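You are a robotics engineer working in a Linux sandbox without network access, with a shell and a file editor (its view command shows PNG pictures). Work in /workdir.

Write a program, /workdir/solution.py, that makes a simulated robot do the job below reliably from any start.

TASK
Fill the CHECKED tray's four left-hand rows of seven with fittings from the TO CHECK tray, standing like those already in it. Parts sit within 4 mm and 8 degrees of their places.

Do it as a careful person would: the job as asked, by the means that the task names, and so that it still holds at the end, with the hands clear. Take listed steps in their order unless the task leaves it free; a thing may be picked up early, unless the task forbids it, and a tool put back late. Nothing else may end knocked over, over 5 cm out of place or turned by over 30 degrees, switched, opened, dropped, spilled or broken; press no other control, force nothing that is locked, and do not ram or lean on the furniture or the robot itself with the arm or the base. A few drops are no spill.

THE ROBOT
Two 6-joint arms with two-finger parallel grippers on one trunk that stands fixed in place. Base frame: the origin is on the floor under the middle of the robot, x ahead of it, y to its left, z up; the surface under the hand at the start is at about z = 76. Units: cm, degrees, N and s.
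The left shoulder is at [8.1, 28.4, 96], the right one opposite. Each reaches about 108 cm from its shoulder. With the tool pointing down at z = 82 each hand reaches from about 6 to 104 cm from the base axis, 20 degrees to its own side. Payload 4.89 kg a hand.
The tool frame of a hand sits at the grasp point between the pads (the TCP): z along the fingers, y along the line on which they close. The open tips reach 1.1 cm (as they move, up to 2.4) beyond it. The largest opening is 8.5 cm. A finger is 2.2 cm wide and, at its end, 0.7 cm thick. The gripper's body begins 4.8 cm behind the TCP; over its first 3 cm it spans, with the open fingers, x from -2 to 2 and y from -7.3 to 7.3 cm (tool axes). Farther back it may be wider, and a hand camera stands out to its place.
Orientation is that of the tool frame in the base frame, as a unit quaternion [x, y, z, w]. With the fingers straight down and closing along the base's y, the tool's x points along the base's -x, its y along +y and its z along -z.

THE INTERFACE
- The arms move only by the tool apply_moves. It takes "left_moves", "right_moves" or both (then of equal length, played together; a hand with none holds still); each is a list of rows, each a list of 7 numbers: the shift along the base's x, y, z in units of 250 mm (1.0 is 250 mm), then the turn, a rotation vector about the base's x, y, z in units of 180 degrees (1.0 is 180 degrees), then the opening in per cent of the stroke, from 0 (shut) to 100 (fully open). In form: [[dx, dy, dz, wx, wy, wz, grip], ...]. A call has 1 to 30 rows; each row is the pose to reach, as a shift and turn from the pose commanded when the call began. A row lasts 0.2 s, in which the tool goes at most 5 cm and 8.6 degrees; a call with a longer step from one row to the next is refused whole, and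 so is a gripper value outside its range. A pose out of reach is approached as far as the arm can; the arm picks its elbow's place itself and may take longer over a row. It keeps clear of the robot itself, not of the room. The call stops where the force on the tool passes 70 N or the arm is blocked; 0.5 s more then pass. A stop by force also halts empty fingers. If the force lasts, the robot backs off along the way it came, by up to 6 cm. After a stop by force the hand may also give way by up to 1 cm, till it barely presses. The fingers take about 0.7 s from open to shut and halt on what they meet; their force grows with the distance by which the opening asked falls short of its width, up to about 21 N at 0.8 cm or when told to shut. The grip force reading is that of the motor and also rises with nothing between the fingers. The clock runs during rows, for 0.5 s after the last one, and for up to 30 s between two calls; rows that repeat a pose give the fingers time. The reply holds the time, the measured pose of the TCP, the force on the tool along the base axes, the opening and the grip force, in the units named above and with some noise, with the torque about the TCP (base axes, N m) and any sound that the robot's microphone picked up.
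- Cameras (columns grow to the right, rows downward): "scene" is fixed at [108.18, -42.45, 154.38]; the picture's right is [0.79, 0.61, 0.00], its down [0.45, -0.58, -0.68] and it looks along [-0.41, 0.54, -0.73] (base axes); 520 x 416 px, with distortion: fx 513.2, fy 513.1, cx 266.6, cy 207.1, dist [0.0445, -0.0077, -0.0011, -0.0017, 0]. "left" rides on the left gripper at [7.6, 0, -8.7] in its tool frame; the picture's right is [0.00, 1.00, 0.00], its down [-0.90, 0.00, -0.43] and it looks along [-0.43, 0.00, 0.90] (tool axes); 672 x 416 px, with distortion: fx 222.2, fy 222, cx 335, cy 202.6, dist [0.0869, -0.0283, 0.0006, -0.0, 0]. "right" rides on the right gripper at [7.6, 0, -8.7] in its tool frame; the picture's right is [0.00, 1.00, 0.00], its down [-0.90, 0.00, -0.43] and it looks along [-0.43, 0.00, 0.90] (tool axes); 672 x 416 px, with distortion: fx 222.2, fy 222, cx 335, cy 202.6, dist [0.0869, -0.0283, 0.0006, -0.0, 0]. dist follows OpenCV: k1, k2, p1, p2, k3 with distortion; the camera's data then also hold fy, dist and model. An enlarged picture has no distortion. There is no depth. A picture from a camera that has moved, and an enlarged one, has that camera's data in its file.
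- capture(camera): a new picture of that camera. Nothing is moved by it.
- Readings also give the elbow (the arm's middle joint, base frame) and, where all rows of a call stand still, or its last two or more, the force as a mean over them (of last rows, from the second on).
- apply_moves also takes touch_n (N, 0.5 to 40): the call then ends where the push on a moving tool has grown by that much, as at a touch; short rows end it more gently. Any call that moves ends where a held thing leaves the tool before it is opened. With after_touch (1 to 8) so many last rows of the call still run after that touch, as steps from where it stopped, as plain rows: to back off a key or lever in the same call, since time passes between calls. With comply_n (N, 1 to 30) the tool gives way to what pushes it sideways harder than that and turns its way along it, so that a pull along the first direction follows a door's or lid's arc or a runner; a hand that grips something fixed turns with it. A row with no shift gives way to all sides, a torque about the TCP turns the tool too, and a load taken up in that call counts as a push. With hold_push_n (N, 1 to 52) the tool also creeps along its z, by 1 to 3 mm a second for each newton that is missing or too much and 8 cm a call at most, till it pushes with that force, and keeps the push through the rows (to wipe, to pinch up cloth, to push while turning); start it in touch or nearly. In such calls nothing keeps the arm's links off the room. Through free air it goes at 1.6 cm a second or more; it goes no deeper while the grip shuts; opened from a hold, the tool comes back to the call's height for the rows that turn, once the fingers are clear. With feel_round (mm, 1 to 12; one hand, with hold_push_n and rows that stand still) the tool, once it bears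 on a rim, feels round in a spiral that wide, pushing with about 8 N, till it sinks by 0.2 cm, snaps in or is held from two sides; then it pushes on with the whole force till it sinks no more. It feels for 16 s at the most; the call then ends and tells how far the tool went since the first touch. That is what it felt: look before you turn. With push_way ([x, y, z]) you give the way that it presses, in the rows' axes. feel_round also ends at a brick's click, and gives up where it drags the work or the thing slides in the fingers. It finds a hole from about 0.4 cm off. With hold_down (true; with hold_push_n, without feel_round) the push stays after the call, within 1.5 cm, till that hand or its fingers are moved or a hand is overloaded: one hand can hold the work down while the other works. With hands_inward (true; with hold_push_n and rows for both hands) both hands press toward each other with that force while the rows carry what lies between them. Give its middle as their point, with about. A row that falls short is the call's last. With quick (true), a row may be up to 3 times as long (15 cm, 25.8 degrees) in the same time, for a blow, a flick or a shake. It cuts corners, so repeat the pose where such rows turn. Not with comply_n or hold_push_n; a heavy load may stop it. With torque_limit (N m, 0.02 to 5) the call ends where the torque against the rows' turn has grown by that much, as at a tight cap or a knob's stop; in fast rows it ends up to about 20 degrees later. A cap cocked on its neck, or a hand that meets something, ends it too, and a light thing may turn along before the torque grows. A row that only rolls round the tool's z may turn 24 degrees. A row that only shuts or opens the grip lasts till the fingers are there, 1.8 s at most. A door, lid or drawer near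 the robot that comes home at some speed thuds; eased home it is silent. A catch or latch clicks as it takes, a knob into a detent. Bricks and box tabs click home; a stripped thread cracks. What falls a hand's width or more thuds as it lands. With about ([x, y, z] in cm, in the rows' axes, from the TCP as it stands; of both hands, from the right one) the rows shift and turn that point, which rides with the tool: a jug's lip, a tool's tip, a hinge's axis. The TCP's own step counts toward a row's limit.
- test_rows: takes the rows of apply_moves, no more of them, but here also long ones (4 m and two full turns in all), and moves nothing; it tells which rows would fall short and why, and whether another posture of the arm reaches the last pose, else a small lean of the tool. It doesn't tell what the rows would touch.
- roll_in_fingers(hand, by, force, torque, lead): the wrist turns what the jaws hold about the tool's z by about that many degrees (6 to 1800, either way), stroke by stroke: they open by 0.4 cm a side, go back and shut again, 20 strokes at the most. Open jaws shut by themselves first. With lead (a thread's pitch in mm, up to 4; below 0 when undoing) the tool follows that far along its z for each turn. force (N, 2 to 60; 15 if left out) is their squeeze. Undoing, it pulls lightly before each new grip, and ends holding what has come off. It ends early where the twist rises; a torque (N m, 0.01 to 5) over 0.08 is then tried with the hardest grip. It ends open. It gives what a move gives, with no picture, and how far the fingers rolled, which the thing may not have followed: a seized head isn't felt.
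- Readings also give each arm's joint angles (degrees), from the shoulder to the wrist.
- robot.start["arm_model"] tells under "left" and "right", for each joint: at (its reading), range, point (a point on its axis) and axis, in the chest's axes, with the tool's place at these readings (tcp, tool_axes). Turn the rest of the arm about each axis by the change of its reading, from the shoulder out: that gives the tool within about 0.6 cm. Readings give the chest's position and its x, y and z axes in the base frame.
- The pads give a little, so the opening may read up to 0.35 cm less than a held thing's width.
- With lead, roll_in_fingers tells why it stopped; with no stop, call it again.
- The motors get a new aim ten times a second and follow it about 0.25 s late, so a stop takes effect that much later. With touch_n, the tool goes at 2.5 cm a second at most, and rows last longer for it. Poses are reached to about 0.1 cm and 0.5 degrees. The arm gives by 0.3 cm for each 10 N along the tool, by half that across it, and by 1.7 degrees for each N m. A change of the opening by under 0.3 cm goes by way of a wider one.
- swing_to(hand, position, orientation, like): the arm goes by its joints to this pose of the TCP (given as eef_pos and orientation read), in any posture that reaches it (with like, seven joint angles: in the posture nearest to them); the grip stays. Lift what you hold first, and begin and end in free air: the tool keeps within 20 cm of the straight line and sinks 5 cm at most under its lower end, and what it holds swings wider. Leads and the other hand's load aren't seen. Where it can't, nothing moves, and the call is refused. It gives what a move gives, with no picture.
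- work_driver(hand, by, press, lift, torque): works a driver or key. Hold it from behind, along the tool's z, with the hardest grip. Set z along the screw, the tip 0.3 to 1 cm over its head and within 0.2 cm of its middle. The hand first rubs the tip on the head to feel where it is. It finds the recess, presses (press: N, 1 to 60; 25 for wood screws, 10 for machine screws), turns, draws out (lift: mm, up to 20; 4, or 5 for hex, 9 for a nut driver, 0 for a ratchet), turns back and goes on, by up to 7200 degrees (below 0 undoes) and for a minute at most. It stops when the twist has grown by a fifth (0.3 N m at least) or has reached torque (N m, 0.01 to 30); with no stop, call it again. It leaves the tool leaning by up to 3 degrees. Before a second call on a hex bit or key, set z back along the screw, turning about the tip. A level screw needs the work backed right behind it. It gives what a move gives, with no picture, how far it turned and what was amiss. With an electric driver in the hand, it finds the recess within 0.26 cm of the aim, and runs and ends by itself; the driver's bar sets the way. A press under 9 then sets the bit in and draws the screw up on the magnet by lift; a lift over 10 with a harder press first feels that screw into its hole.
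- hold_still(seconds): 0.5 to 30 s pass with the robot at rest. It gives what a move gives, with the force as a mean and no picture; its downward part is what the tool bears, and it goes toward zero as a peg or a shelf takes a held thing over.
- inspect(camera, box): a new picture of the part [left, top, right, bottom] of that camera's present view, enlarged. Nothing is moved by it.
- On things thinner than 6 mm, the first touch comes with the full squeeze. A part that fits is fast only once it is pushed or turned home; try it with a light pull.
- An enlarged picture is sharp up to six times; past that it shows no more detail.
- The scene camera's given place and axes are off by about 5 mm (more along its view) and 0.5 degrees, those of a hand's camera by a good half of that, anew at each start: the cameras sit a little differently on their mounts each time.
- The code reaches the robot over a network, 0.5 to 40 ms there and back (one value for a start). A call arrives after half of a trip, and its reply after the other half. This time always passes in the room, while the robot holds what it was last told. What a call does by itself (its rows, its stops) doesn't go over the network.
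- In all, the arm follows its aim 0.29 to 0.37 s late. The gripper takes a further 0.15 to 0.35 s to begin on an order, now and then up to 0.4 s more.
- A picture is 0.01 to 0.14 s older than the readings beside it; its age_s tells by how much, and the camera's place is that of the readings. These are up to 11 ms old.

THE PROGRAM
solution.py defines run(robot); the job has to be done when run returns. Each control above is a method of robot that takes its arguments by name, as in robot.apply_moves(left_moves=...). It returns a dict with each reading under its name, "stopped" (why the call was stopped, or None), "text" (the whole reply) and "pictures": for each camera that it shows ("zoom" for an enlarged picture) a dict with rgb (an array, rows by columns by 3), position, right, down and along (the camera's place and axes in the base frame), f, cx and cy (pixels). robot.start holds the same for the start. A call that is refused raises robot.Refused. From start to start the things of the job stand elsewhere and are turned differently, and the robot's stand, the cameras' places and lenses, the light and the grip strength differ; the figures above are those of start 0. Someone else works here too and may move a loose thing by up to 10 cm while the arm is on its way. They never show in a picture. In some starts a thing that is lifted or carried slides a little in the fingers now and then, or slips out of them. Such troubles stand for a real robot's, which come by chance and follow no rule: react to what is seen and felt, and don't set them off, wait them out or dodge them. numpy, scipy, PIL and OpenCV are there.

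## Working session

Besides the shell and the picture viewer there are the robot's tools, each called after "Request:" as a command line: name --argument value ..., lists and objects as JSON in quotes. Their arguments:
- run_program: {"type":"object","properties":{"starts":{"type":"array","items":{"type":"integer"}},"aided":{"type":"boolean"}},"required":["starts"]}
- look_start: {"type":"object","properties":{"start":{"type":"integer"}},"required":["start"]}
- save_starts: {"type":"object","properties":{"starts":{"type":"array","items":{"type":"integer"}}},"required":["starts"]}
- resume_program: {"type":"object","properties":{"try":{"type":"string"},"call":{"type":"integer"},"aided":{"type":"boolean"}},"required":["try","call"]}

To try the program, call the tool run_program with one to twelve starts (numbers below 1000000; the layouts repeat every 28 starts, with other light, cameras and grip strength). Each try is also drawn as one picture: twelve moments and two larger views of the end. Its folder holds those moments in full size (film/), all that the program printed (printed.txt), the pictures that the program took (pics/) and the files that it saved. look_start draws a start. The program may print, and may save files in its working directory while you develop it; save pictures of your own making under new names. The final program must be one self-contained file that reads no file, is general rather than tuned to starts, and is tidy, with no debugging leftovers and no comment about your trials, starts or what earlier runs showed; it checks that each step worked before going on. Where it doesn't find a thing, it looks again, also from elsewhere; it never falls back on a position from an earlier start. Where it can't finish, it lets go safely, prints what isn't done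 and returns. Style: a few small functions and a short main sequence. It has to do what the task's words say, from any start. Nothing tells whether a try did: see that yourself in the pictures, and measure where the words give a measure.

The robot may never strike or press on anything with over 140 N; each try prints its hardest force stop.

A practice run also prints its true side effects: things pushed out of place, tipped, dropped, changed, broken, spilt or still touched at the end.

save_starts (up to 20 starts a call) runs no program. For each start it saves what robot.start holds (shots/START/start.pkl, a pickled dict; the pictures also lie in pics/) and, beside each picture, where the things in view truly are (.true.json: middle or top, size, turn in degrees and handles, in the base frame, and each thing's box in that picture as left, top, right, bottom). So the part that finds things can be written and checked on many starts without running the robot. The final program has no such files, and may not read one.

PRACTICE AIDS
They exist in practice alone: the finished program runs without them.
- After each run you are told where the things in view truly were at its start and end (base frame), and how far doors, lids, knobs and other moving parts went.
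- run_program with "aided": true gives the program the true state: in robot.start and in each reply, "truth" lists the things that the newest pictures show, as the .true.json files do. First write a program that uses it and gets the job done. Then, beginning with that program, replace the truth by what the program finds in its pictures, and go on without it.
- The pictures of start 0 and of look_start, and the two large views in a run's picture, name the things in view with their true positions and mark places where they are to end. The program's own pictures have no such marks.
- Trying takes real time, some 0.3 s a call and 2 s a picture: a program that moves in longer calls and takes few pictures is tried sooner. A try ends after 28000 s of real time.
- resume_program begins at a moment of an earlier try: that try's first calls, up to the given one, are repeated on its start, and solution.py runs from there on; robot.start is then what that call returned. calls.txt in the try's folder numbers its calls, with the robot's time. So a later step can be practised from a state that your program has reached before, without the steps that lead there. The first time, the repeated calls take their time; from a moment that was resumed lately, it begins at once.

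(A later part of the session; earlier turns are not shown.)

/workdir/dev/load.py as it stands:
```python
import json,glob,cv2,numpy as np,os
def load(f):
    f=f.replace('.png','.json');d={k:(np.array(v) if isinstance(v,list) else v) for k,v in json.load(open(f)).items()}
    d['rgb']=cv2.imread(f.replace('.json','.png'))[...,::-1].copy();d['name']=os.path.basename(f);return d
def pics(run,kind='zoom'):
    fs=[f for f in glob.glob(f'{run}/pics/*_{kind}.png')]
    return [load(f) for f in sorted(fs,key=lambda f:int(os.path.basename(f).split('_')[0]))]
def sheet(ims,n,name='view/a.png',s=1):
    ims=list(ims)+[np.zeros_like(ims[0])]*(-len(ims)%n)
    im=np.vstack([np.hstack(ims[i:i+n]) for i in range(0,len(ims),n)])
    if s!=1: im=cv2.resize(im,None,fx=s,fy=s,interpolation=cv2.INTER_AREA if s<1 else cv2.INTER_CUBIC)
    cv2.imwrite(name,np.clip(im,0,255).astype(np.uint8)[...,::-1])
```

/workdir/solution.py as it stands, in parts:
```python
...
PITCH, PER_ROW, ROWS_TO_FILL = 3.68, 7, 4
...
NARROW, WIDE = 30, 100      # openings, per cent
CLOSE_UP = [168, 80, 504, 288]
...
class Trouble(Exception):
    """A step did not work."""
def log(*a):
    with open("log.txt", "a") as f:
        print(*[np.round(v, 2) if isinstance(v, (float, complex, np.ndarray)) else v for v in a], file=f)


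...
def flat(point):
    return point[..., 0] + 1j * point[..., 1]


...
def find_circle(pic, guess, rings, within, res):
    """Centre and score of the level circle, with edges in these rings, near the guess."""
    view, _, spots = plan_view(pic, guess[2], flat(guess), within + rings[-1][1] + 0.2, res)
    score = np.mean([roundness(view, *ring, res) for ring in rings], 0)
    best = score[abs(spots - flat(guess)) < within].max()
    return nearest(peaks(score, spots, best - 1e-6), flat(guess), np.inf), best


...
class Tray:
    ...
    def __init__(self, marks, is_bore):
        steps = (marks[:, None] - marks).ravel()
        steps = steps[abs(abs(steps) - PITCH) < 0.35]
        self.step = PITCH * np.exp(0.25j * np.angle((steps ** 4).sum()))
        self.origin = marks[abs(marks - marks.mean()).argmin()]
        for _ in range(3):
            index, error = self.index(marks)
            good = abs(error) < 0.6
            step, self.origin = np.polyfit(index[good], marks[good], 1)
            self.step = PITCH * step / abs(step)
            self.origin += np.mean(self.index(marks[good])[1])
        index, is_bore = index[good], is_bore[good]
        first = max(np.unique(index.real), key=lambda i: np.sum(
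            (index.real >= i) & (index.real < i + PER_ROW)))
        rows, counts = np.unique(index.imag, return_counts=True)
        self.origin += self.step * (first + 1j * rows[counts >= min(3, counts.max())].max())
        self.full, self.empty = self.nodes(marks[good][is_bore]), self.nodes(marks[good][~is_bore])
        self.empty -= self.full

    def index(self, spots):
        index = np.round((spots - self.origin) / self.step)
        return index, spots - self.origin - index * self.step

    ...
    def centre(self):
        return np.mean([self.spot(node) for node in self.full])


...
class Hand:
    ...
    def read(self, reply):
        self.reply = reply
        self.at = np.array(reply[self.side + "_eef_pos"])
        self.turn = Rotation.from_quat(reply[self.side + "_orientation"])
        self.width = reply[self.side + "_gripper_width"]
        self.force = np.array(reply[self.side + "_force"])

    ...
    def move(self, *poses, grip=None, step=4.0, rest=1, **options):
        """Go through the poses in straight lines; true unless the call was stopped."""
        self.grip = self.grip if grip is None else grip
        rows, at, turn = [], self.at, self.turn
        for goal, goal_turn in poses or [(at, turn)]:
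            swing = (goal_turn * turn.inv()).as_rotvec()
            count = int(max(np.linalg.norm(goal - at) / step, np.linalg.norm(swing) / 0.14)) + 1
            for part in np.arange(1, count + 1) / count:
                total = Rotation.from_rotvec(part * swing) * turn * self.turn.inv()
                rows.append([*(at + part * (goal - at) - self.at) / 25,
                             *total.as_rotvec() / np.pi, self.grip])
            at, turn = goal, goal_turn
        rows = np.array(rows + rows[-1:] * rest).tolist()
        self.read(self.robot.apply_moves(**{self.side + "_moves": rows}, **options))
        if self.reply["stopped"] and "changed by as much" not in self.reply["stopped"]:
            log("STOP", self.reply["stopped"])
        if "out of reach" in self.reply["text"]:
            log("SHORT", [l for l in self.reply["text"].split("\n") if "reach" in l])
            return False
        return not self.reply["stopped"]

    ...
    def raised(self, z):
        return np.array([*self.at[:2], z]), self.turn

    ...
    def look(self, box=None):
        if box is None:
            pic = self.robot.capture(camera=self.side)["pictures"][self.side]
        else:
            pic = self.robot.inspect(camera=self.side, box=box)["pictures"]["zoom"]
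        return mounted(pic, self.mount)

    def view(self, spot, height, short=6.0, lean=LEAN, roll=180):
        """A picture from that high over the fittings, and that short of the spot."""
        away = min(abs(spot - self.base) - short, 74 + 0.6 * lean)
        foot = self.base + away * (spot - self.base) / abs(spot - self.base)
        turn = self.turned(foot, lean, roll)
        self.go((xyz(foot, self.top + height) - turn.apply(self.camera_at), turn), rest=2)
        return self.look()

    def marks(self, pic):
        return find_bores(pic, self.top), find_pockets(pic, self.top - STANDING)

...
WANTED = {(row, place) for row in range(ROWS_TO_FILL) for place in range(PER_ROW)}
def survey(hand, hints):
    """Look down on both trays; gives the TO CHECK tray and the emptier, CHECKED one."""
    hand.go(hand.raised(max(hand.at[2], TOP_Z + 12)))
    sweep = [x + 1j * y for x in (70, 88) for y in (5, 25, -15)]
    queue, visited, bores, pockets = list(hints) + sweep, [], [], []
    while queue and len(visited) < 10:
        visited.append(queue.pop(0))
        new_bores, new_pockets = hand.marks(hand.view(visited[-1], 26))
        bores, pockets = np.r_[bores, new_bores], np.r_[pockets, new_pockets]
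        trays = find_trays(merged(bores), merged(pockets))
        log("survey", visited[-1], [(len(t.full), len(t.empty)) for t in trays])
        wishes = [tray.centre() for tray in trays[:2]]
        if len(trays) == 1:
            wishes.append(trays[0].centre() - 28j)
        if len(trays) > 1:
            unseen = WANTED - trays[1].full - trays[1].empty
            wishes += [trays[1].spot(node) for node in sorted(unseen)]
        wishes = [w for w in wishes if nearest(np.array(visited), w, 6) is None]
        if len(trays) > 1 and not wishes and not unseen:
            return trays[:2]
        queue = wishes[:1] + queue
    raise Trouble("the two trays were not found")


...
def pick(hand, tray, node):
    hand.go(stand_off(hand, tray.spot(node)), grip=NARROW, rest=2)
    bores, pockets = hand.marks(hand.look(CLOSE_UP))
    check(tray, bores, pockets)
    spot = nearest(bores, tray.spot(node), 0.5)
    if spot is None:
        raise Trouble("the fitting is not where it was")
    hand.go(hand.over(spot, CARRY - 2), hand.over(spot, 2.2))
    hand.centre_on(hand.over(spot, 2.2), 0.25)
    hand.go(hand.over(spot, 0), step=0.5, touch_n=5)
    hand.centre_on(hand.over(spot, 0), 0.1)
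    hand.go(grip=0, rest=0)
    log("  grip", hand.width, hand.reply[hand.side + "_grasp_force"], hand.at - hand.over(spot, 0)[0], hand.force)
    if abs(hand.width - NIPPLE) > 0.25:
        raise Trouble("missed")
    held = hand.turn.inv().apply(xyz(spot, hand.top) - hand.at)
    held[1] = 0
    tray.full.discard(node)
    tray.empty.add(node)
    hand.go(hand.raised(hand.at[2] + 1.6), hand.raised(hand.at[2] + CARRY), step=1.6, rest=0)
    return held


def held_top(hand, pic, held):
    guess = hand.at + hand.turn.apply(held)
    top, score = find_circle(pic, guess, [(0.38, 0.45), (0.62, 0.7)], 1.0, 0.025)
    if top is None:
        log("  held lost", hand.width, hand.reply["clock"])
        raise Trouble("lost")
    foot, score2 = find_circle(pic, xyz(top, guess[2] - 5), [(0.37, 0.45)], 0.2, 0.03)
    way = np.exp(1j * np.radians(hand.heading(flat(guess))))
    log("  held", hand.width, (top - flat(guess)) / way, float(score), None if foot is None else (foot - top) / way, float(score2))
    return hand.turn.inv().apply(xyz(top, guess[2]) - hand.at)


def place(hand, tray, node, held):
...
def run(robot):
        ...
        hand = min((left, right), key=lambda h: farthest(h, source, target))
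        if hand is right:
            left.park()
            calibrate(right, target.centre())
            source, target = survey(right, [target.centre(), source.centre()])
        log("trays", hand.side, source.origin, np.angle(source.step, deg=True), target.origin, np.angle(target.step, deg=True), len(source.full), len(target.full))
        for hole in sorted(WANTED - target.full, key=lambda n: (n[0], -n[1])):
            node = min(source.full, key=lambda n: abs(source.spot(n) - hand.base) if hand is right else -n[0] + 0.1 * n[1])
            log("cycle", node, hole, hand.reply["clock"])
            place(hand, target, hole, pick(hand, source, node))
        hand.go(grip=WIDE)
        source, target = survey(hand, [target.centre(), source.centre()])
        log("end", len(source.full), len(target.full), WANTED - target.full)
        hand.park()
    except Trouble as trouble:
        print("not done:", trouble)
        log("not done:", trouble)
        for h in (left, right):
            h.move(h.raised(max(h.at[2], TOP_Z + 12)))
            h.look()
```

Request:
run_program --starts '[0,1,9,18,20,21]'

```text
start 0: the program crashed; ended at 27 s after 21 calls; force stops 0; side effects: none; picture: runs/010_start0/film.png
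truly, at the start (base frame, cm): brass fitting middle [98.0, 2.2, 80.7], turned 86.0 degrees; brass fitting middle [98.1, -1.5, 80.7], turned 35.0 degrees; brass fitting middle [98.1, -5.1, 80.7], turned 79.0 degrees; brass fitting middle [94.3, -5.2, 80.7], turned -77.0 degrees; brass fitting middle [76.0, 2.2, 80.7], turned -26.0 degrees; brass fitting middle [79.6, 2.3, 80.7], turned -150.0 degrees; brass fitting middle [83.3, 2.2, 80.7], turned 160.0 degrees; brass fitting middle [87.0, 2.3, 80.7], turned -28.0 degrees; brass fitting middle [90.7, 2.2, 80.7], turned -31.0 degrees; brass fitting middle [94.4, 2.2, 80.7], turned 144.0 degrees; brass fitting middle [75.9, -1.4, 80.7], turned -139.0 degrees; brass fitting middle [79.7, -1.4, 80.7], turned 159.0 degrees; brass fitting middle [83.3, -1.4, 80.7], turned -142.0 degrees; brass fitting middle [87.0, -1.5, 80.7], turned -85.0 degrees; brass fitting middle [90.6, -1.5, 80.7], turned 143.0 degrees; brass fitting middle [94.3, -1.5, 80.7], turned 144.0 degrees
truly, at the end (base frame, cm): brass fitting middle [98.0, 2.2, 80.7], turned 86.0 degrees; brass fitting middle [98.1, -1.5, 80.7], turned 35.0 degrees; brass fitting middle [98.1, -5.1, 80.7], turned 79.0 degrees; brass fitting middle [94.3, -5.2, 80.7], turned -77.0 degrees; brass fitting middle [76.0, 2.2, 80.7], turned -26.0 degrees; brass fitting middle [79.6, 2.3, 80.7], turned -150.0 degrees; brass fitting middle [83.3, 2.2, 80.7], turned 160.0 degrees; brass fitting middle [87.0, 2.3, 80.7], turned -28.0 degrees; brass fitting middle [90.7, 2.2, 80.7], turned -31.0 degrees; brass fitting middle [94.4, 2.2, 80.7], turned 144.0 degrees; brass fitting middle [75.9, -1.4, 80.7], turned -139.0 degrees; brass fitting middle [79.7, -1.4, 80.7], turned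 159.0 degrees; brass fitting middle [83.3, -1.4, 80.7], turned -142.0 degrees; brass fitting middle [87.0, -1.5, 80.7], turned -85.0 degrees; brass fitting middle [90.6, -1.5, 80.7], turned 143.0 degrees; brass fitting middle [94.3, -1.5, 80.7], turned 144.0 degrees
  lhs /= scale
  lhs /= scale
 ** On entry to DLASCL parameter number  4 had an illegal value
 ** On entry to DLASCL parameter number  4 had an illegal value
 ** On entry to ZLASCL parameter number  4 had an illegal value
 ** On entry to ZLASCL parameter number  4 had an illegal value
 ** On entry to DLASCL parameter number  5 had an illegal value
 ** On entry to ZLASCL parameter number  4 had an illegal value
Traceback (most recent call last):
  File "solution.py", line 469, in run
    source, target = survey(left, [hint])
                     ~~~~~~^^^^^^^^^^^^^^
  File "solution.py", line 358, in survey
    trays = find_trays(merged(bores), merged(pockets))
  File "solution.py", line 218, in find_trays
    trays = [Tray(marks[group == g], is_bore[group == g]) for g in range(count)
             ~~~~^^^^^^^^^^^^^^^^^^^^^^^^^^^^^^^^^^^^^^^^
  File "solution.py", line 186, in __init__
    step, self.origin = np.polyfit(index[good], marks[good], 1)
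                        ~~~~~~~~~~^^^^^^^^^^^^^^^^^^^^^^^^^^^^^
numpy.linalg.LinAlgError: SVD did not converge in Linear Least Squares

start 1: the program ran to its end; ended at 351 s after 245 calls; force stops 0; side effects: none; picture: runs/010_start1/film.png
truly, at the start (base frame, cm): brass fitting middle [93.0, 7.2, 80.7], turned 86.0 degrees; brass fitting middle [93.1, 3.5, 80.7], turned 35.0 degrees; brass fitting middle [93.1, -0.1, 80.7], turned 79.0 degrees; brass fitting middle [89.3, -0.2, 80.7], turned -77.0 degrees; brass fitting middle [71.0, 7.2, 80.7], turned -26.0 degrees; brass fitting middle [74.6, 7.3, 80.7], turned -150.0 degrees; brass fitting middle [78.3, 7.2, 80.7], turned 160.0 degrees; brass fitting middle [82.0, 7.3, 80.7], turned -28.0 degrees; brass fitting middle [85.7, 7.2, 80.7], turned -31.0 degrees; brass fitting middle [89.4, 7.2, 80.7], turned 144.0 degrees; brass fitting middle [70.9, 3.6, 80.7], turned -139.0 degrees; brass fitting middle [74.7, 3.6, 80.7], turned 159.0 degrees; brass fitting middle [78.3, 3.6, 80.7], turned -142.0 degrees; brass fitting middle [82.0, 3.6, 80.7], turned -85.0 degrees; brass fitting middle [85.6, 3.5, 80.7], turned 143.0 degrees; brass fitting middle [89.3, 3.5, 80.7], turned 144.0 degrees
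truly, at the end (base frame, cm): brass fitting middle [93.0, 7.2, 80.7], turned 86.0 degrees; brass fitting middle [93.1, 3.5, 80.7], turned 35.0 degrees; brass fitting middle [93.1, -0.1, 80.7], turned 79.0 degrees; brass fitting middle [89.3, -0.2, 80.7], turned -77.0 degrees; brass fitting middle [71.0, 7.2, 80.7], turned -26.0 degrees; brass fitting middle [74.6, 7.3, 80.7], turned -150.0 degrees; brass fitting middle [78.3, 7.2, 80.7], turned 160.0 degrees; brass fitting middle [82.0, 7.3, 80.7], turned -28.0 degrees; brass fitting middle [85.7, 7.2, 80.7], turned -31.0 degrees; brass fitting middle [89.4, 7.2, 80.7], turned 144.0 degrees; brass fitting middle [70.9, 3.6, 80.7], turned -139.0 degrees; brass fitting middle [74.7, 3.6, 80.7], turned 159.0 degrees; brass fitting middle [78.3, 3.6, 80.7], turned -142.0 degrees; brass fitting middle [82.0, 3.6, 80.7], turned -85.0 degrees; brass fitting middle [85.6, 3.5, 80.7], turned 143.0 degrees; brass fitting middle [89.3, 3.5, 80.7], turned 144.0 degrees

start 9: the program ran to its end; ended at 83 s after 64 calls; force stops 0; side effects: none; picture: runs/010_start9/film.png
truly, at the start (base frame, cm): brass fitting middle [98.0, 12.2, 80.7], turned 86.0 degrees; brass fitting middle [98.1, 8.5, 80.7], turned 35.0 degrees; brass fitting middle [98.1, 4.9, 80.7], turned 79.0 degrees; brass fitting middle [94.3, 4.8, 80.7], turned -77.0 degrees; brass fitting middle [76.0, 12.2, 80.7], turned -26.0 degrees; brass fitting middle [79.6, 12.3, 80.7], turned -150.0 degrees; brass fitting middle [83.3, 12.2, 80.7], turned 160.0 degrees; brass fitting middle [87.0, 12.3, 80.7], turned -28.0 degrees; brass fitting middle [90.7, 12.2, 80.7], turned -31.0 degrees; brass fitting middle [94.4, 12.2, 80.7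], turned 144.0 degrees; brass fitting middle [75.9, 8.6, 80.7], turned -139.0 degrees; brass fitting middle [79.7, 8.6, 80.7], turned 159.0 degrees; brass fitting middle [83.3, 8.6, 80.7], turned -142.0 degrees; brass fitting middle [87.0, 8.5, 80.7], turned -85.0 degrees; brass fitting middle [90.6, 8.5, 80.7], turned 143.0 degrees; brass fitting middle [94.3, 8.5, 80.7], turned 144.0 degrees
truly, at the end (base frame, cm): brass fitting middle [98.0, 12.2, 80.7], turned 86.0 degrees; brass fitting middle [98.1, 8.5, 80.7], turned 35.0 degrees; brass fitting middle [98.1, 4.9, 80.7], turned 79.0 degrees; brass fitting middle [94.3, 4.8, 80.7], turned -77.0 degrees; brass fitting middle [76.0, 12.2, 80.7], turned -26.0 degrees; brass fitting middle [79.6, 12.3, 80.7], turned -150.0 degrees; brass fitting middle [83.3, 12.2, 80.7], turned 160.0 degrees; brass fitting middle [87.0, 12.3, 80.7], turned -28.0 degrees; brass fitting middle [90.7, 12.2, 80.7], turned -31.0 degrees; brass fitting middle [94.4, 12.2, 80.7], turned 144.0 degrees; brass fitting middle [75.9, 8.6, 80.7], turned -139.0 degrees; brass fitting middle [79.7, 8.6, 80.7], turned 159.0 degrees; brass fitting middle [83.3, 8.6, 80.7], turned -142.0 degrees; brass fitting middle [87.0, 8.5, 80.7], turned -85.0 degrees; brass fitting middle [90.6, 8.5, 80.7], turned 143.0 degrees; brass fitting middle [94.3, 8.5, 80.7], turned 144.0 degrees
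not done: the arm did not get where it was sent

start 18: the program ran to its end; ended at 44 s after 37 calls; force stops 0; side effects: none; picture: runs/010_start18/film.png
truly, at the start (base frame, cm): brass fitting middle [78.0, -7.8, 80.7], turned 86.0 degrees; brass fitting middle [78.1, -11.5, 80.7], turned 35.0 degrees; brass fitting middle [78.1, -15.1, 80.7], turned 79.0 degrees; brass fitting middle [74.3, -15.2, 80.7], turned -77.0 degrees; brass fitting middle [56.0, -7.8, 80.7], turned -26.0 degrees; brass fitting middle [59.6, -7.7, 80.7], turned -150.0 degrees; brass fitting middle [63.3, -7.8, 80.7], turned 160.0 degrees; brass fitting middle [67.0, -7.7, 80.7], turned -28.0 degrees; brass fitting middle [70.7, -7.8, 80.7], turned -31.0 degrees; brass fitting middle [74.4, -7.8, 80.7], turned 144.0 degrees; brass fitting middle [55.9, -11.4, 80.7], turned -139.0 degrees; brass fitting middle [59.7, -11.4, 80.7], turned 159.0 degrees; brass fitting middle [63.3, -11.4, 80.7], turned -142.0 degrees; brass fitting middle [66.9, -11.4, 80.7], turned -85.0 degrees; brass fitting middle [70.6, -11.5, 80.7], turned 143.0 degrees; brass fitting middle [74.3, -11.5, 80.7], turned 144.0 degrees
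truly, at the end (base frame, cm): brass fitting middle [78.0, -7.8, 80.7], turned 86.0 degrees; brass fitting middle [78.1, -11.5, 80.7], turned 35.0 degrees; brass fitting middle [78.1, -15.1, 80.7], turned 79.0 degrees; brass fitting middle [74.3, -15.2, 80.7], turned -77.0 degrees; brass fitting middle [56.0, -7.8, 80.7], turned -26.0 degrees; brass fitting middle [59.6, -7.7, 80.7], turned -150.0 degrees; brass fitting middle [63.3, -7.8, 80.7], turned 160.0 degrees; brass fitting middle [67.0, -7.7, 80.7], turned -28.0 degrees; brass fitting middle [70.7, -7.8, 80.7], turned -31.0 degrees; brass fitting middle [74.4, -7.8, 80.7], turned 144.0 degrees; brass fitting middle [55.9, -11.4, 80.7], turned -139.0 degrees; brass fitting middle [59.7, -11.4, 80.7], turned 159.0 degrees; brass fitting middle [63.3, -11.4, 80.7], turned -142.0 degrees; brass fitting middle [66.9, -11.4, 80.7], turned -85.0 degrees; brass fitting middle [70.6, -11.5, 80.7], turned 143.0 degrees; brass fitting middle [74.3, -11.5, 80.7], turned 144.0 degrees
not done: the two trays were not found

start 20: the program ran to its end; ended at 112 s after 85 calls; force stops 0; side effects: none; picture: runs/010_start20/film.png
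truly, at the start (base frame, cm): brass fitting middle [83.0, 12.2, 80.7], turned 86.0 degrees; brass fitting middle [83.1, 8.5, 80.7], turned 35.0 degrees; brass fitting middle [83.1, 4.9, 80.7], turned 79.0 degrees; brass fitting middle [79.3, 4.8, 80.7], turned -77.0 degrees; brass fitting middle [61.0, 12.2, 80.7], turned -26.0 degrees; brass fitting middle [64.6, 12.3, 80.7], turned -150.0 degrees; brass fitting middle [68.3, 12.2, 80.7], turned 160.0 degrees; brass fitting middle [72.0, 12.3, 80.7], turned -28.0 degrees; brass fitting middle [75.7, 12.2, 80.7], turned -31.0 degrees; brass fitting middle [79.4, 12.2, 80.7], turned 144.0 degrees; brass fitting middle [60.9, 8.6, 80.7], turned -139.0 degrees; brass fitting middle [64.7, 8.6, 80.7], turned 159.0 degrees; brass fitting middle [68.3, 8.6, 80.7], turned -142.0 degrees; brass fitting middle [72.0, 8.6, 80.7], turned -85.0 degrees; brass fitting middle [75.6, 8.5, 80.7], turned 143.0 degrees; brass fitting middle [79.3, 8.5, 80.7], turned 144.0 degrees
truly, at the end (base frame, cm): brass fitting middle [83.0, 12.2, 80.7], turned 86.0 degrees; brass fitting middle [83.1, 8.5, 80.7], turned 35.0 degrees; brass fitting middle [83.1, 4.9, 80.7], turned 79.0 degrees; brass fitting middle [79.3, 4.8, 80.7], turned -77.0 degrees; brass fitting middle [61.0, 12.2, 80.7], turned -26.0 degrees; brass fitting middle [64.6, 12.3, 80.7], turned -150.0 degrees; brass fitting middle [68.3, 12.2, 80.7], turned 160.0 degrees; brass fitting middle [72.0, 12.3, 80.7], turned -28.0 degrees; brass fitting middle [75.7, 12.2, 80.7], turned -31.0 degrees; brass fitting middle [79.4, 12.2, 80.7], turned 144.0 degrees; brass fitting middle [60.9, 8.6, 80.7], turned -139.0 degrees; brass fitting middle [64.8, 8.5, 80.7], turned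 166.0 degrees; brass fitting middle [68.3, 8.6, 80.7], turned -142.0 degrees; brass fitting middle [72.0, 8.6, 80.7], turned -85.0 degrees; brass fitting middle [75.6, 8.5, 80.7], turned 143.0 degrees; brass fitting middle [79.3, 8.5, 80.7], turned 144.0 degrees
not done: the arm did not get where it was sent

start 21: the program ran to its end; ended at 372 s after 268 calls; force stops 0; side effects: none; picture: runs/010_start21/film.png
truly, at the start (base frame, cm): brass fitting middle [93.0, 12.2, 80.7], turned 86.0 degrees; brass fitting middle [93.1, 8.5, 80.7], turned 35.0 degrees; brass fitting middle [93.1, 4.9, 80.7], turned 79.0 degrees; brass fitting middle [89.3, 4.8, 80.7], turned -77.0 degrees; brass fitting middle [71.0, 12.2, 80.7], turned -26.0 degrees; brass fitting middle [74.6, 12.3, 80.7], turned -150.0 degrees; brass fitting middle [78.3, 12.2, 80.7], turned 160.0 degrees; brass fitting middle [82.0, 12.3, 80.7], turned -28.0 degrees; brass fitting middle [85.7, 12.2, 80.7], turned -31.0 degrees; brass fitting middle [89.4, 12.2, 80.7], turned 144.0 degrees; brass fitting middle [70.9, 8.6, 80.7], turned -139.0 degrees; brass fitting middle [74.7, 8.6, 80.7], turned 159.0 degrees; brass fitting middle [78.3, 8.6, 80.7], turned -142.0 degrees; brass fitting middle [82.0, 8.5, 80.7], turned -85.0 degrees; brass fitting middle [85.6, 8.5, 80.7], turned 143.0 degrees; brass fitting middle [89.3, 8.5, 80.7], turned 144.0 degrees
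truly, at the end (base frame, cm): brass fitting middle [93.0, 12.2, 80.7], turned 86.0 degrees; brass fitting middle [93.1, 8.5, 80.7], turned 35.0 degrees; brass fitting middle [93.1, 4.9, 80.7], turned 79.0 degrees; brass fitting middle [89.3, 4.8, 80.7], turned -77.0 degrees; brass fitting middle [71.0, 12.2, 80.7], turned -26.0 degrees; brass fitting middle [74.6, 12.3, 80.7], turned -150.0 degrees; brass fitting middle [78.3, 12.2, 80.7], turned 160.0 degrees; brass fitting middle [82.0, 12.3, 80.7], turned -28.0 degrees; brass fitting middle [85.7, 12.2, 80.7], turned -31.0 degrees; brass fitting middle [89.4, 12.2, 80.7], turned 144.0 degrees; brass fitting middle [70.9, 8.6, 80.7], turned -139.0 degrees; brass fitting middle [74.7, 8.6, 80.7], turned 159.0 degrees; brass fitting middle [78.3, 8.6, 80.7], turned -142.0 degrees; brass fitting middle [82.0, 8.5, 80.7], turned -85.0 degrees; brass fitting middle [85.6, 8.5, 80.7], turned 143.0 degrees; brass fitting middle [89.3, 8.5, 80.7], turned 144.0 degrees
```

```bash
cd /workdir; for s in 0 9 18 20; do echo == $s; tail -n 14 runs/010_start$s/log.txt | cut -c1-220; done; for s in 1 21; do echo == $s; grep -E "calib|trays|end|  in|held" runs/010_start$s/log.txt | cut -c1-120; done
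```

```text
== 0
hint 22 (75.94+32.4j)
calib left [24, 20, 25, 32, 28] [0.17 0.12 0.3 ] [-0.12  0.15  0.06] 83.24 0.2
survey (75.94+32.4j) [(40, 17)]
survey (79.93+0.55j) [(45, 17), (13, 25)]
survey (80.97+27.08j) [(55, 18), (13, 25)]
== 9
  pocket (90.75+4.82j) (0.06+0.02j)
  in (-0.05-0.01j) (-0-0.04j) 0.01 [ 0.  -0.5  1. ] True
cycle (9, 1) (2, 3) 46.4
  check 15 14 14 (-0.04-0.03j) set() set()
  grip 1.56 37.2 [ 0.03  0.07 -0.1 ] [ 0.  -0.6 -0.6]
  check 11 11 11 (-0-0.04j) set() set()
  held 1.56 (-0.02-0.03j) 0.94 (-0.01+0.03j) 0.87
  pocket (87.05+4.81j) (0.06+0.01j)
  in (-0.05+0.08j) (0.07-0.15j) -0.0 [-0.7  0.1  1.2] True
cycle (9, 2) (2, 2) 70.8
  check 17 15 15 (-0.06+0.01j) set() set()
  grip 1.54 37.2 [0.02 0.06 0.1 ] [ 0.3  0.7 -0.2]
STOP stopped in row 2 (left hand): the held thing left the tool; the commanded pose is now the measured one
not done: the arm did not get where it was sent
== 18
hint 60 (63.45+15.28j)
calib left [35, 38, 43, 43, 36] [ 0.3  -0.27 -0.13] [-0.16 -0.06  0.15] 83.24 0.25
survey (63.45+15.28j) [(51, 3)]
survey (66.7-11.4j) [(52, 3), (16, 0)]
survey (55.88-15.06j) [(52, 3), (16, 4)]
survey (63.12-18.72j) [(52, 3), (16, 6)]
survey (70+5j) [(52, 3), (16, 6)]
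survey (70+25j) [(57, 8), (16, 6)]
survey (70-15j) [(57, 8), (16, 6)]
survey (88+5j) [(57, 8), (16, 6)]
survey (88+25j) [(57, 10), (16, 6)]
survey (88-15j) [(57, 10), (16, 13)]
not done: the two trays were not found
== 20
  check 19 16 16 (-0.02-0.01j) set() set()
  grip 1.6 25.1 [ 0.06 -0.07 -0.1 ] [-0.7 -0.1  0.1]
  check 11 11 11 (-0.04-0.04j) set() set()
  held 1.6 (0.01+0.03j) 0.91 (-0.03+0.01j) 0.9
  pocket (68.28+4.97j) (0.08-0j)
  in (-0.03-0.03j) (0.03+0.02j) -0.01 [ 0.1 -0.4  1.9] False
cycle (9, 3) (2, 1) 94.5
  check 19 15 15 (-0.02-0.02j) set() set()
  grip 1.57 24.9 [-0.05  0.03  0.05] [-0.1  0.  -0.7]
  check 11 11 11 (-0.02-0.01j) set() set()
  held 0.0 (0.2+0.5j) 0.15 (-0.09-0.09j) 0.3
  pocket (64.6+4.98j) (0.07-0.02j)
STOP stopped in row 1 (left hand): the held thing left the tool; the commanded pose is now the measured one
not done: the arm did not get where it was sent
== 1
calib left [24, 27, 33, 34, 32] [ 0.05 -0.32  0.02] [-0.22 -0.05 -0.04] 83.28 0.23
calib right [13, 12, 16, 22, 15] [-0.18  0.03 -0.12] [0.01 0.17 0.09] 83.06 0.19
trays right (68.24+45.9j) -3.99 (71.05+7.27j) -0.11 51 16
  held 1.59 (-0.01-0.12j) 0.93 (-0.02+0.16j) 0.7
  in (-0.05-0.03j) (-0.01+0j) -0.02 [0.1 0.7 2.4] False
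  held 1.61 (-0-0.11j) 0.92 (0.04+0.06j) 0.84
  in (-0.05-0.01j) (0.08+0.06j) -0.02 [ 0.6  0.9 -0.2] True
  held 1.62 (0.02-0.12j) 0.92 (0.01+0.12j) 0.78
  in (0.01-0.04j) (0.08+0.07j) 0.0 [0.4 0.4 0.6] True
  held 1.59 (0.06-0.1j) 0.91 (-0+0.13j) 0.82
  in (0.01-0.01j) (-0.04+0.06j) -0.02 [-0.1 -0.1  1.1] True
  held 1.6 (0.08-0.12j) 0.92 (-0.02+0.17j) 0.68
  in (-0.06+0j) (-0.11+0.02j) 1.17 [0.5 0.2 0.4] True
  in (0.02+0j) (0.04+0.04j) 0.01 [ 1.2 -0.3  1.8] True
  held 1.59 (0.08-0.12j) 0.92 (-0.03+0.15j) 0.78
  in (-0.04+0.03j) (-0.01+0.04j) 1.17 [ 0.7  0.  -0.5] True
  in (0.04+0.04j) (0.05+0.04j) 1.16 [-0.3  0.3  1.5] True
  in (0.18-0.06j) (0.08-0.02j) -0.03 [-0.3 -0.1  2.4] False
  held 1.57 (0.02-0.09j) 0.95 (0.03+0.02j) 0.78
  in (-0+0.05j) (0.13+0.11j) 0.31 [-0.9  0.2 -1.4] True
  in (0.06+0j) (0.04-0.09j) -0.01 [ 0.8 -0.2  0.6] True
  held 1.55 (0.01-0.1j) 0.93 (-0.02+0.13j) 0.85
  in (0.01+0.02j) (-0.05+0.03j) 0.01 [ 1.3 -1.  -0.3] True
  held 1.59 (0.01-0.11j) 0.92 (-0+0.09j) 0.82
  in (-0.01-0j) (0.03-0.05j) -0.0 [-0.4  0.5  1.3] True
  held 1.61 (-0.04-0.09j) 0.94 (-0.05+0.05j) 0.8
  in (-0-0.01j) (0.02+0.07j) 0.01 [1.  0.5 0.8] True
  held 1.56 (0.04-0.11j) 0.93 (0.01+0.06j) 0.79
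  in (-0.04-0.04j) (-0.01+0.02j) 0.01 [-0.3 -0.2  0.1] True
  held 1.55 (0.01-0.09j) 0.94 (-0.03+0.02j) 0.78
  in (0.09-0.05j) (0.01+0.08j) 1.19 [ 0.  -0.1  0.7] True
  in (0.01-0.04j) (0.07-0.01j) -0.0 [ 0.4 -0.2  0.1] True
end 41 28 set()
== 21
calib left [14, 17, 21, 23, 20] [-0.25 -0.08 -0.39] [-0.46 -0.14  0.42] 83.26 0.29
trays left (76.21+59.96j) 2.16 (70.81+12.24j) -0.1 54 16
  held 1.62 (-0.01-0.13j) 0.9 (-0.01+0.16j) 0.83
  in 0.06j (0.02+0.02j) 1.15 [ 0.7 -0.4  0.2] True
  in (-0+0.01j) (0.01+0j) 1.14 [0.3 0.1 0.5] True
  in (0.22-0.01j) (0.2+0.06j) 1.17 [ 0.9 -0.4  0.9] True
  in (0.05+0.13j) (0.12+0.1j) 1.16 [-0.1 -0.6  0.8] True
  in (-0.11+0.19j) (-0.11+0.2j) 1.17 [ 1.8 -1.1  0. ] True
  in (-0.15+0.04j) (-0.22-0.01j) 1.13 [-0.4  0.1  0.2] True
  in (-0.12-0.11j) (-0.08-0.11j) 1.16 [ 1.5 -0.9  1.2] True
  in (0.06-0.17j) (0.1-0.08j) 0.0 [-0.6 -0.2  0.2] True
  held 1.59 (0.01-0.09j) 0.92 (0.03+0.08j) 0.84
  in (-0.02+0.01j) (0.01+0.01j) 0.05 [ 0.2 -0.6  0.8] True
  held 1.56 (-0.02-0.14j) 0.91 (-0.01+0.12j) 0.86
  in (0.01-0j) (-0.16+0.05j) 0.01 [ 1.  -0.7  1. ] True
  held 1.63 (-0.01-0.11j) 0.91 (-0.01+0.05j) 0.82
  in (-0.01+0.01j) (0.03-0.09j) 0.0 [-0.4 -0.6  1.3] True
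  held 1.58 -0.13j 0.9 (-0+0.14j) 0.9
  in (-0.02+0.01j) (0.08+0.07j) 0.01 [-0.8  0.4  1.1] True
  held 1.58 (0.03-0.12j) 0.9 (-0.03+0.13j) 0.8
  in (-0.02-0.02j) (0.05-0.09j) 1.19 [0.5 0.1 0.4] True
  in (0.01+0.02j) (0.04+0.03j) 0.02 [0.6 0.3 0.1] True
  held 1.58 (0.01-0.12j) 0.9 (0.02+0.16j) 0.72
  in (-0.04-0.01j) -0j 1.17 [ 0.2 -0.7 -0.5] True
  in (-0.02-0.04j) (0.09-0.03j) 1.17 [ 0.3 -0.2 -0.2] True
  in (0.16+0.02j) (0.21-0.03j) 1.19 [ 0.  -1.   0.6] True
  in (0.05+0.13j) (0.08+0.12j) 1.18 [ 0.8 -0.3  0.4] True
  in (-0.12+0.19j) (-0.1+0.15j) 1.18 [1.4 0.1 1. ] True
  in (-0.14+0.02j) (-0.11+0.03j) 1.18 [ 0.7 -0.8  1. ] True
  in (-0.06-0.15j) (-0.14-0.22j) 0.02 [ 0.6 -0.8  0.5] True
  held 1.55 (0.01-0.1j) 0.92 (-0.06+0.08j) 0.83
  in (0.04-0.05j) (-0.01+0.03j) 0.0 [-0.1 -0.4  0.5] True
  held 1.54 (-0.03-0.1j) 0.91 (-0.01+0.05j) 0.85
  in (-0.05+0j) (0.04+0.05j) -0.01 [0.3 0.  0.7] True
  held 1.56 (0.02-0.11j) 0.91 (0.03+0.12j) 0.85
  in (-0-0.03j) (0.05-0.04j) 1.18 [ 0.2 -0.6 -0.1] True
  in (0.05-0.03j) (-0.02+0.04j) -0.01 [ 0.  -0.3 -0.6] True
  held 1.6 (0.04-0.13j) 0.92 (-0.01+0.1j) 0.86
  in (-0-0.06j) (0.01+0.01j) -0.01 [ 0.1 -1.3 -0.7] True
  held 1.55 (0.12-0.13j) 0.93 (-0.08+0.05j) 0.8
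  in (-0.05+0.03j) (0.06-0.06j) 0.02 [-0.1 -1.  -0.8] True
end 41 28 set()
```

```bash
cd /workdir; tail -8 runs/010_start9/calls.txt; tail -8 runs/010_start20/calls.txt; python3 - <<'E'
import sys;sys.path.insert(0,'dev')
from load import *
a=pics('runs/010_start9','left')[-1];b=pics('runs/010_start20','left')[-1];c=pics('runs/010_start20')[-1];d=pics('runs/010_start18','left')[-4]
sheet([a['rgb'],b['rgb'],c['rgb'],d['rgb']],2)
E
```

```text
57 76.8 s apply_moves
58 78.1 s apply_moves
59 79.6 s apply_moves
60 80.4 s apply_moves
61 81.7 s apply_moves
62 81.7 s capture
63 82.8 s apply_moves
64 82.8 s capture
78 106.5 s apply_moves
79 108.6 s apply_moves
80 108.6 s inspect
81 109.6 s apply_moves
82 110.9 s apply_moves
83 110.9 s capture
84 112.0 s apply_moves
85 112.0 s capture
```

View /workdir/view/a.png

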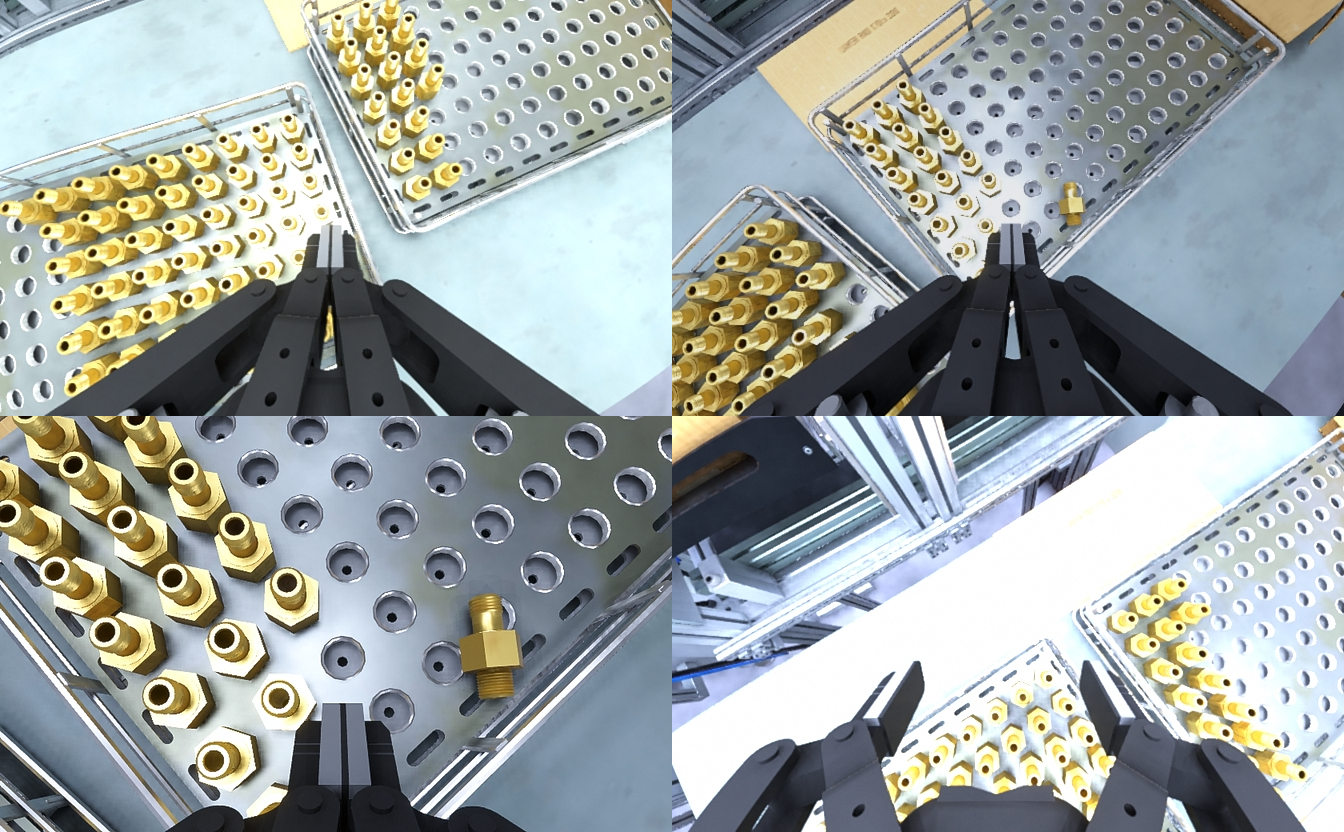

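```bash
cd /workdir; ls runs/010_start9/film; python3 -c "
import cv2,glob
for f in glob.glob('runs/010_start9/film/*')[-3:]+['runs/010_start9/film.png']: print(f,cv2.imread(f).shape)"; cat runs/010_start9/log.txt | head -12
```

```text
00_0s.png
01_6s.png
02_17s.png
03_24s.png
04_30s.png
05_43s.png
06_49s.png
07_60s.png
08_66s.png
09_71s.png
10_83s.png
11_83s.png
runs/010_start9/film/09_71s.png (400, 640, 3)
runs/010_start9/film/07_60s.png (400, 640, 3)
runs/010_start9/film/05_43s.png (400, 640, 3)
runs/010_start9/film.png (1000, 1280, 3)
hint 45 (76+35.2j)
calib left [37, 35, 43, 44, 37] [0.24 0.04 0.03] [-0.12 -0.07 -0.29] 83.27 0.25
survey (76+35.2j) [(50, 10)]
survey (78.8+7.47j) [(51, 10), (13, 28)]
survey (85.84+9.93j) [(51, 10), (16, 34)]
trays left (69.68+57.38j) -4.9 (75.96+12.22j) -0.08 51 16
cycle (9, 0) (2, 4) 23.7
  check 14 14 14 (-0.05-0.01j) set() set()
  grip 1.62 36.7 [-0.01  0.05  0.05] [ 0.7 -0.1  0.3]
  check 8 8 8 (0.01-0.04j) set() set()
  held 1.62 (0.01-0.01j) 0.94 (-0.02+0.04j) 0.82
  pocket (90.75+4.82j) (0.06+0.02j)
```

View /workdir/runs/010_start9/film.png

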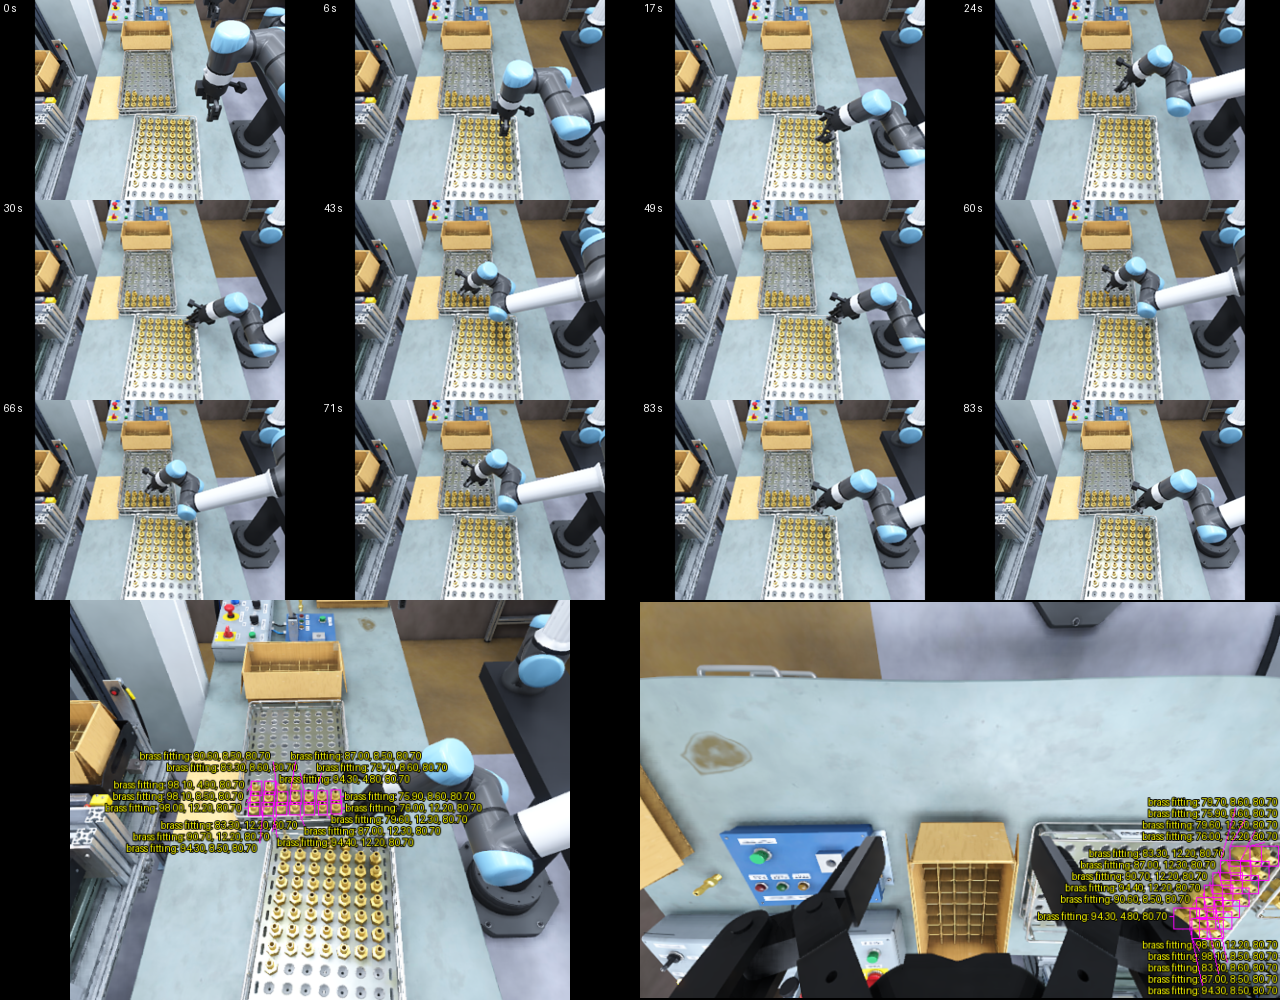

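```bash
cd /workdir; python3 - <<'E'
s=open('solution.py').read()
s=s.replace('''            step, self.origin = np.polyfit(index[good], marks[good], 1)
            self.step = PITCH * step / abs(step)
            self.origin += np.mean(self.index(marks[good])[1])
''','''            k, spots = index[good], marks[good]
            self.step = PITCH * np.exp(1j * np.angle(np.vdot(k - k.mean(), spots)))
            self.origin = np.mean(spots - k * self.step)
''')
s=s.replace('self.origin = marks[abs(marks - marks.mean()).argmin()]','''self.origin = marks[np.sum(abs(abs(marks[:, None] - marks) - PITCH) < 0.2, 1).argmax()]''')
s=s.replace('''            log("STOP", self.reply["stopped"])''','''            log("STOP", self.reply["stopped"], len(rows), self.reply["clock"], self.at, self.width)''')
s=s.replace('''            place(hand, target, hole, pick(hand, source, node))
''','''            try:
                place(hand, target, hole, pick(hand, source, node))
            except Trouble as t:
                log("TROUBLE", t, hand.reply["clock"], hand.at, hand.width, [l for l in hand.reply["text"].split("\\n") if "sound" in l or "hear" in l])
                if hand.width > 1.2 and hand.grip == 0:
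                    raise
                where = flat(hand.at)
                hand.move(hand.raised(hand.at[2] + 6), grip=WIDE)
                hand.view(where, 22, 5)
                import pickle
                pickle.dump(hand.look(CLOSE_UP), open("drop%d.pkl" % hand.reply["clock"], "wb"))
                if len(source.full) == count:
                    source, target = survey(hand, [target.centre(), source.centre()])
''').replace('''            log("cycle", node''','''            count = len(source.full)
            log("cycle", node''')
s=s.replace('''    if top is None:
        log("  held lost"''','''    if top is None or score < 0.4:
        log("  held lost"''')
s=s.replace('''    log("  grip", hand.width,''','''    log("  grip", hand.reply["clock"], hand.width,''')
s=s.replace('''    top, score = find_circle(pic, guess, [(0.38, 0.45), (0.62, 0.7)], 1.0, 0.025)
''','''    top, score = find_circle(pic, guess, [(0.38, 0.45), (0.62, 0.7)], 1.0, 0.025)
    if hand.width < 1:
        top = None
''')
s=s.replace('''unseen = WANTED - trays[1].full - trays[1].empty
''','''unseen = {n for n in WANTED - trays[1].full - trays[1].empty if n[0] < 2}
''')
s=s.replace('''    if spot is None:
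        raise Trouble("no pocket")
''','''    if spot is None:
        log("  NO POCKET")
        spot = tray.spot(node) + shift
''')
open('solution.py','w').write(s)
E
```

```text
(no output)
```

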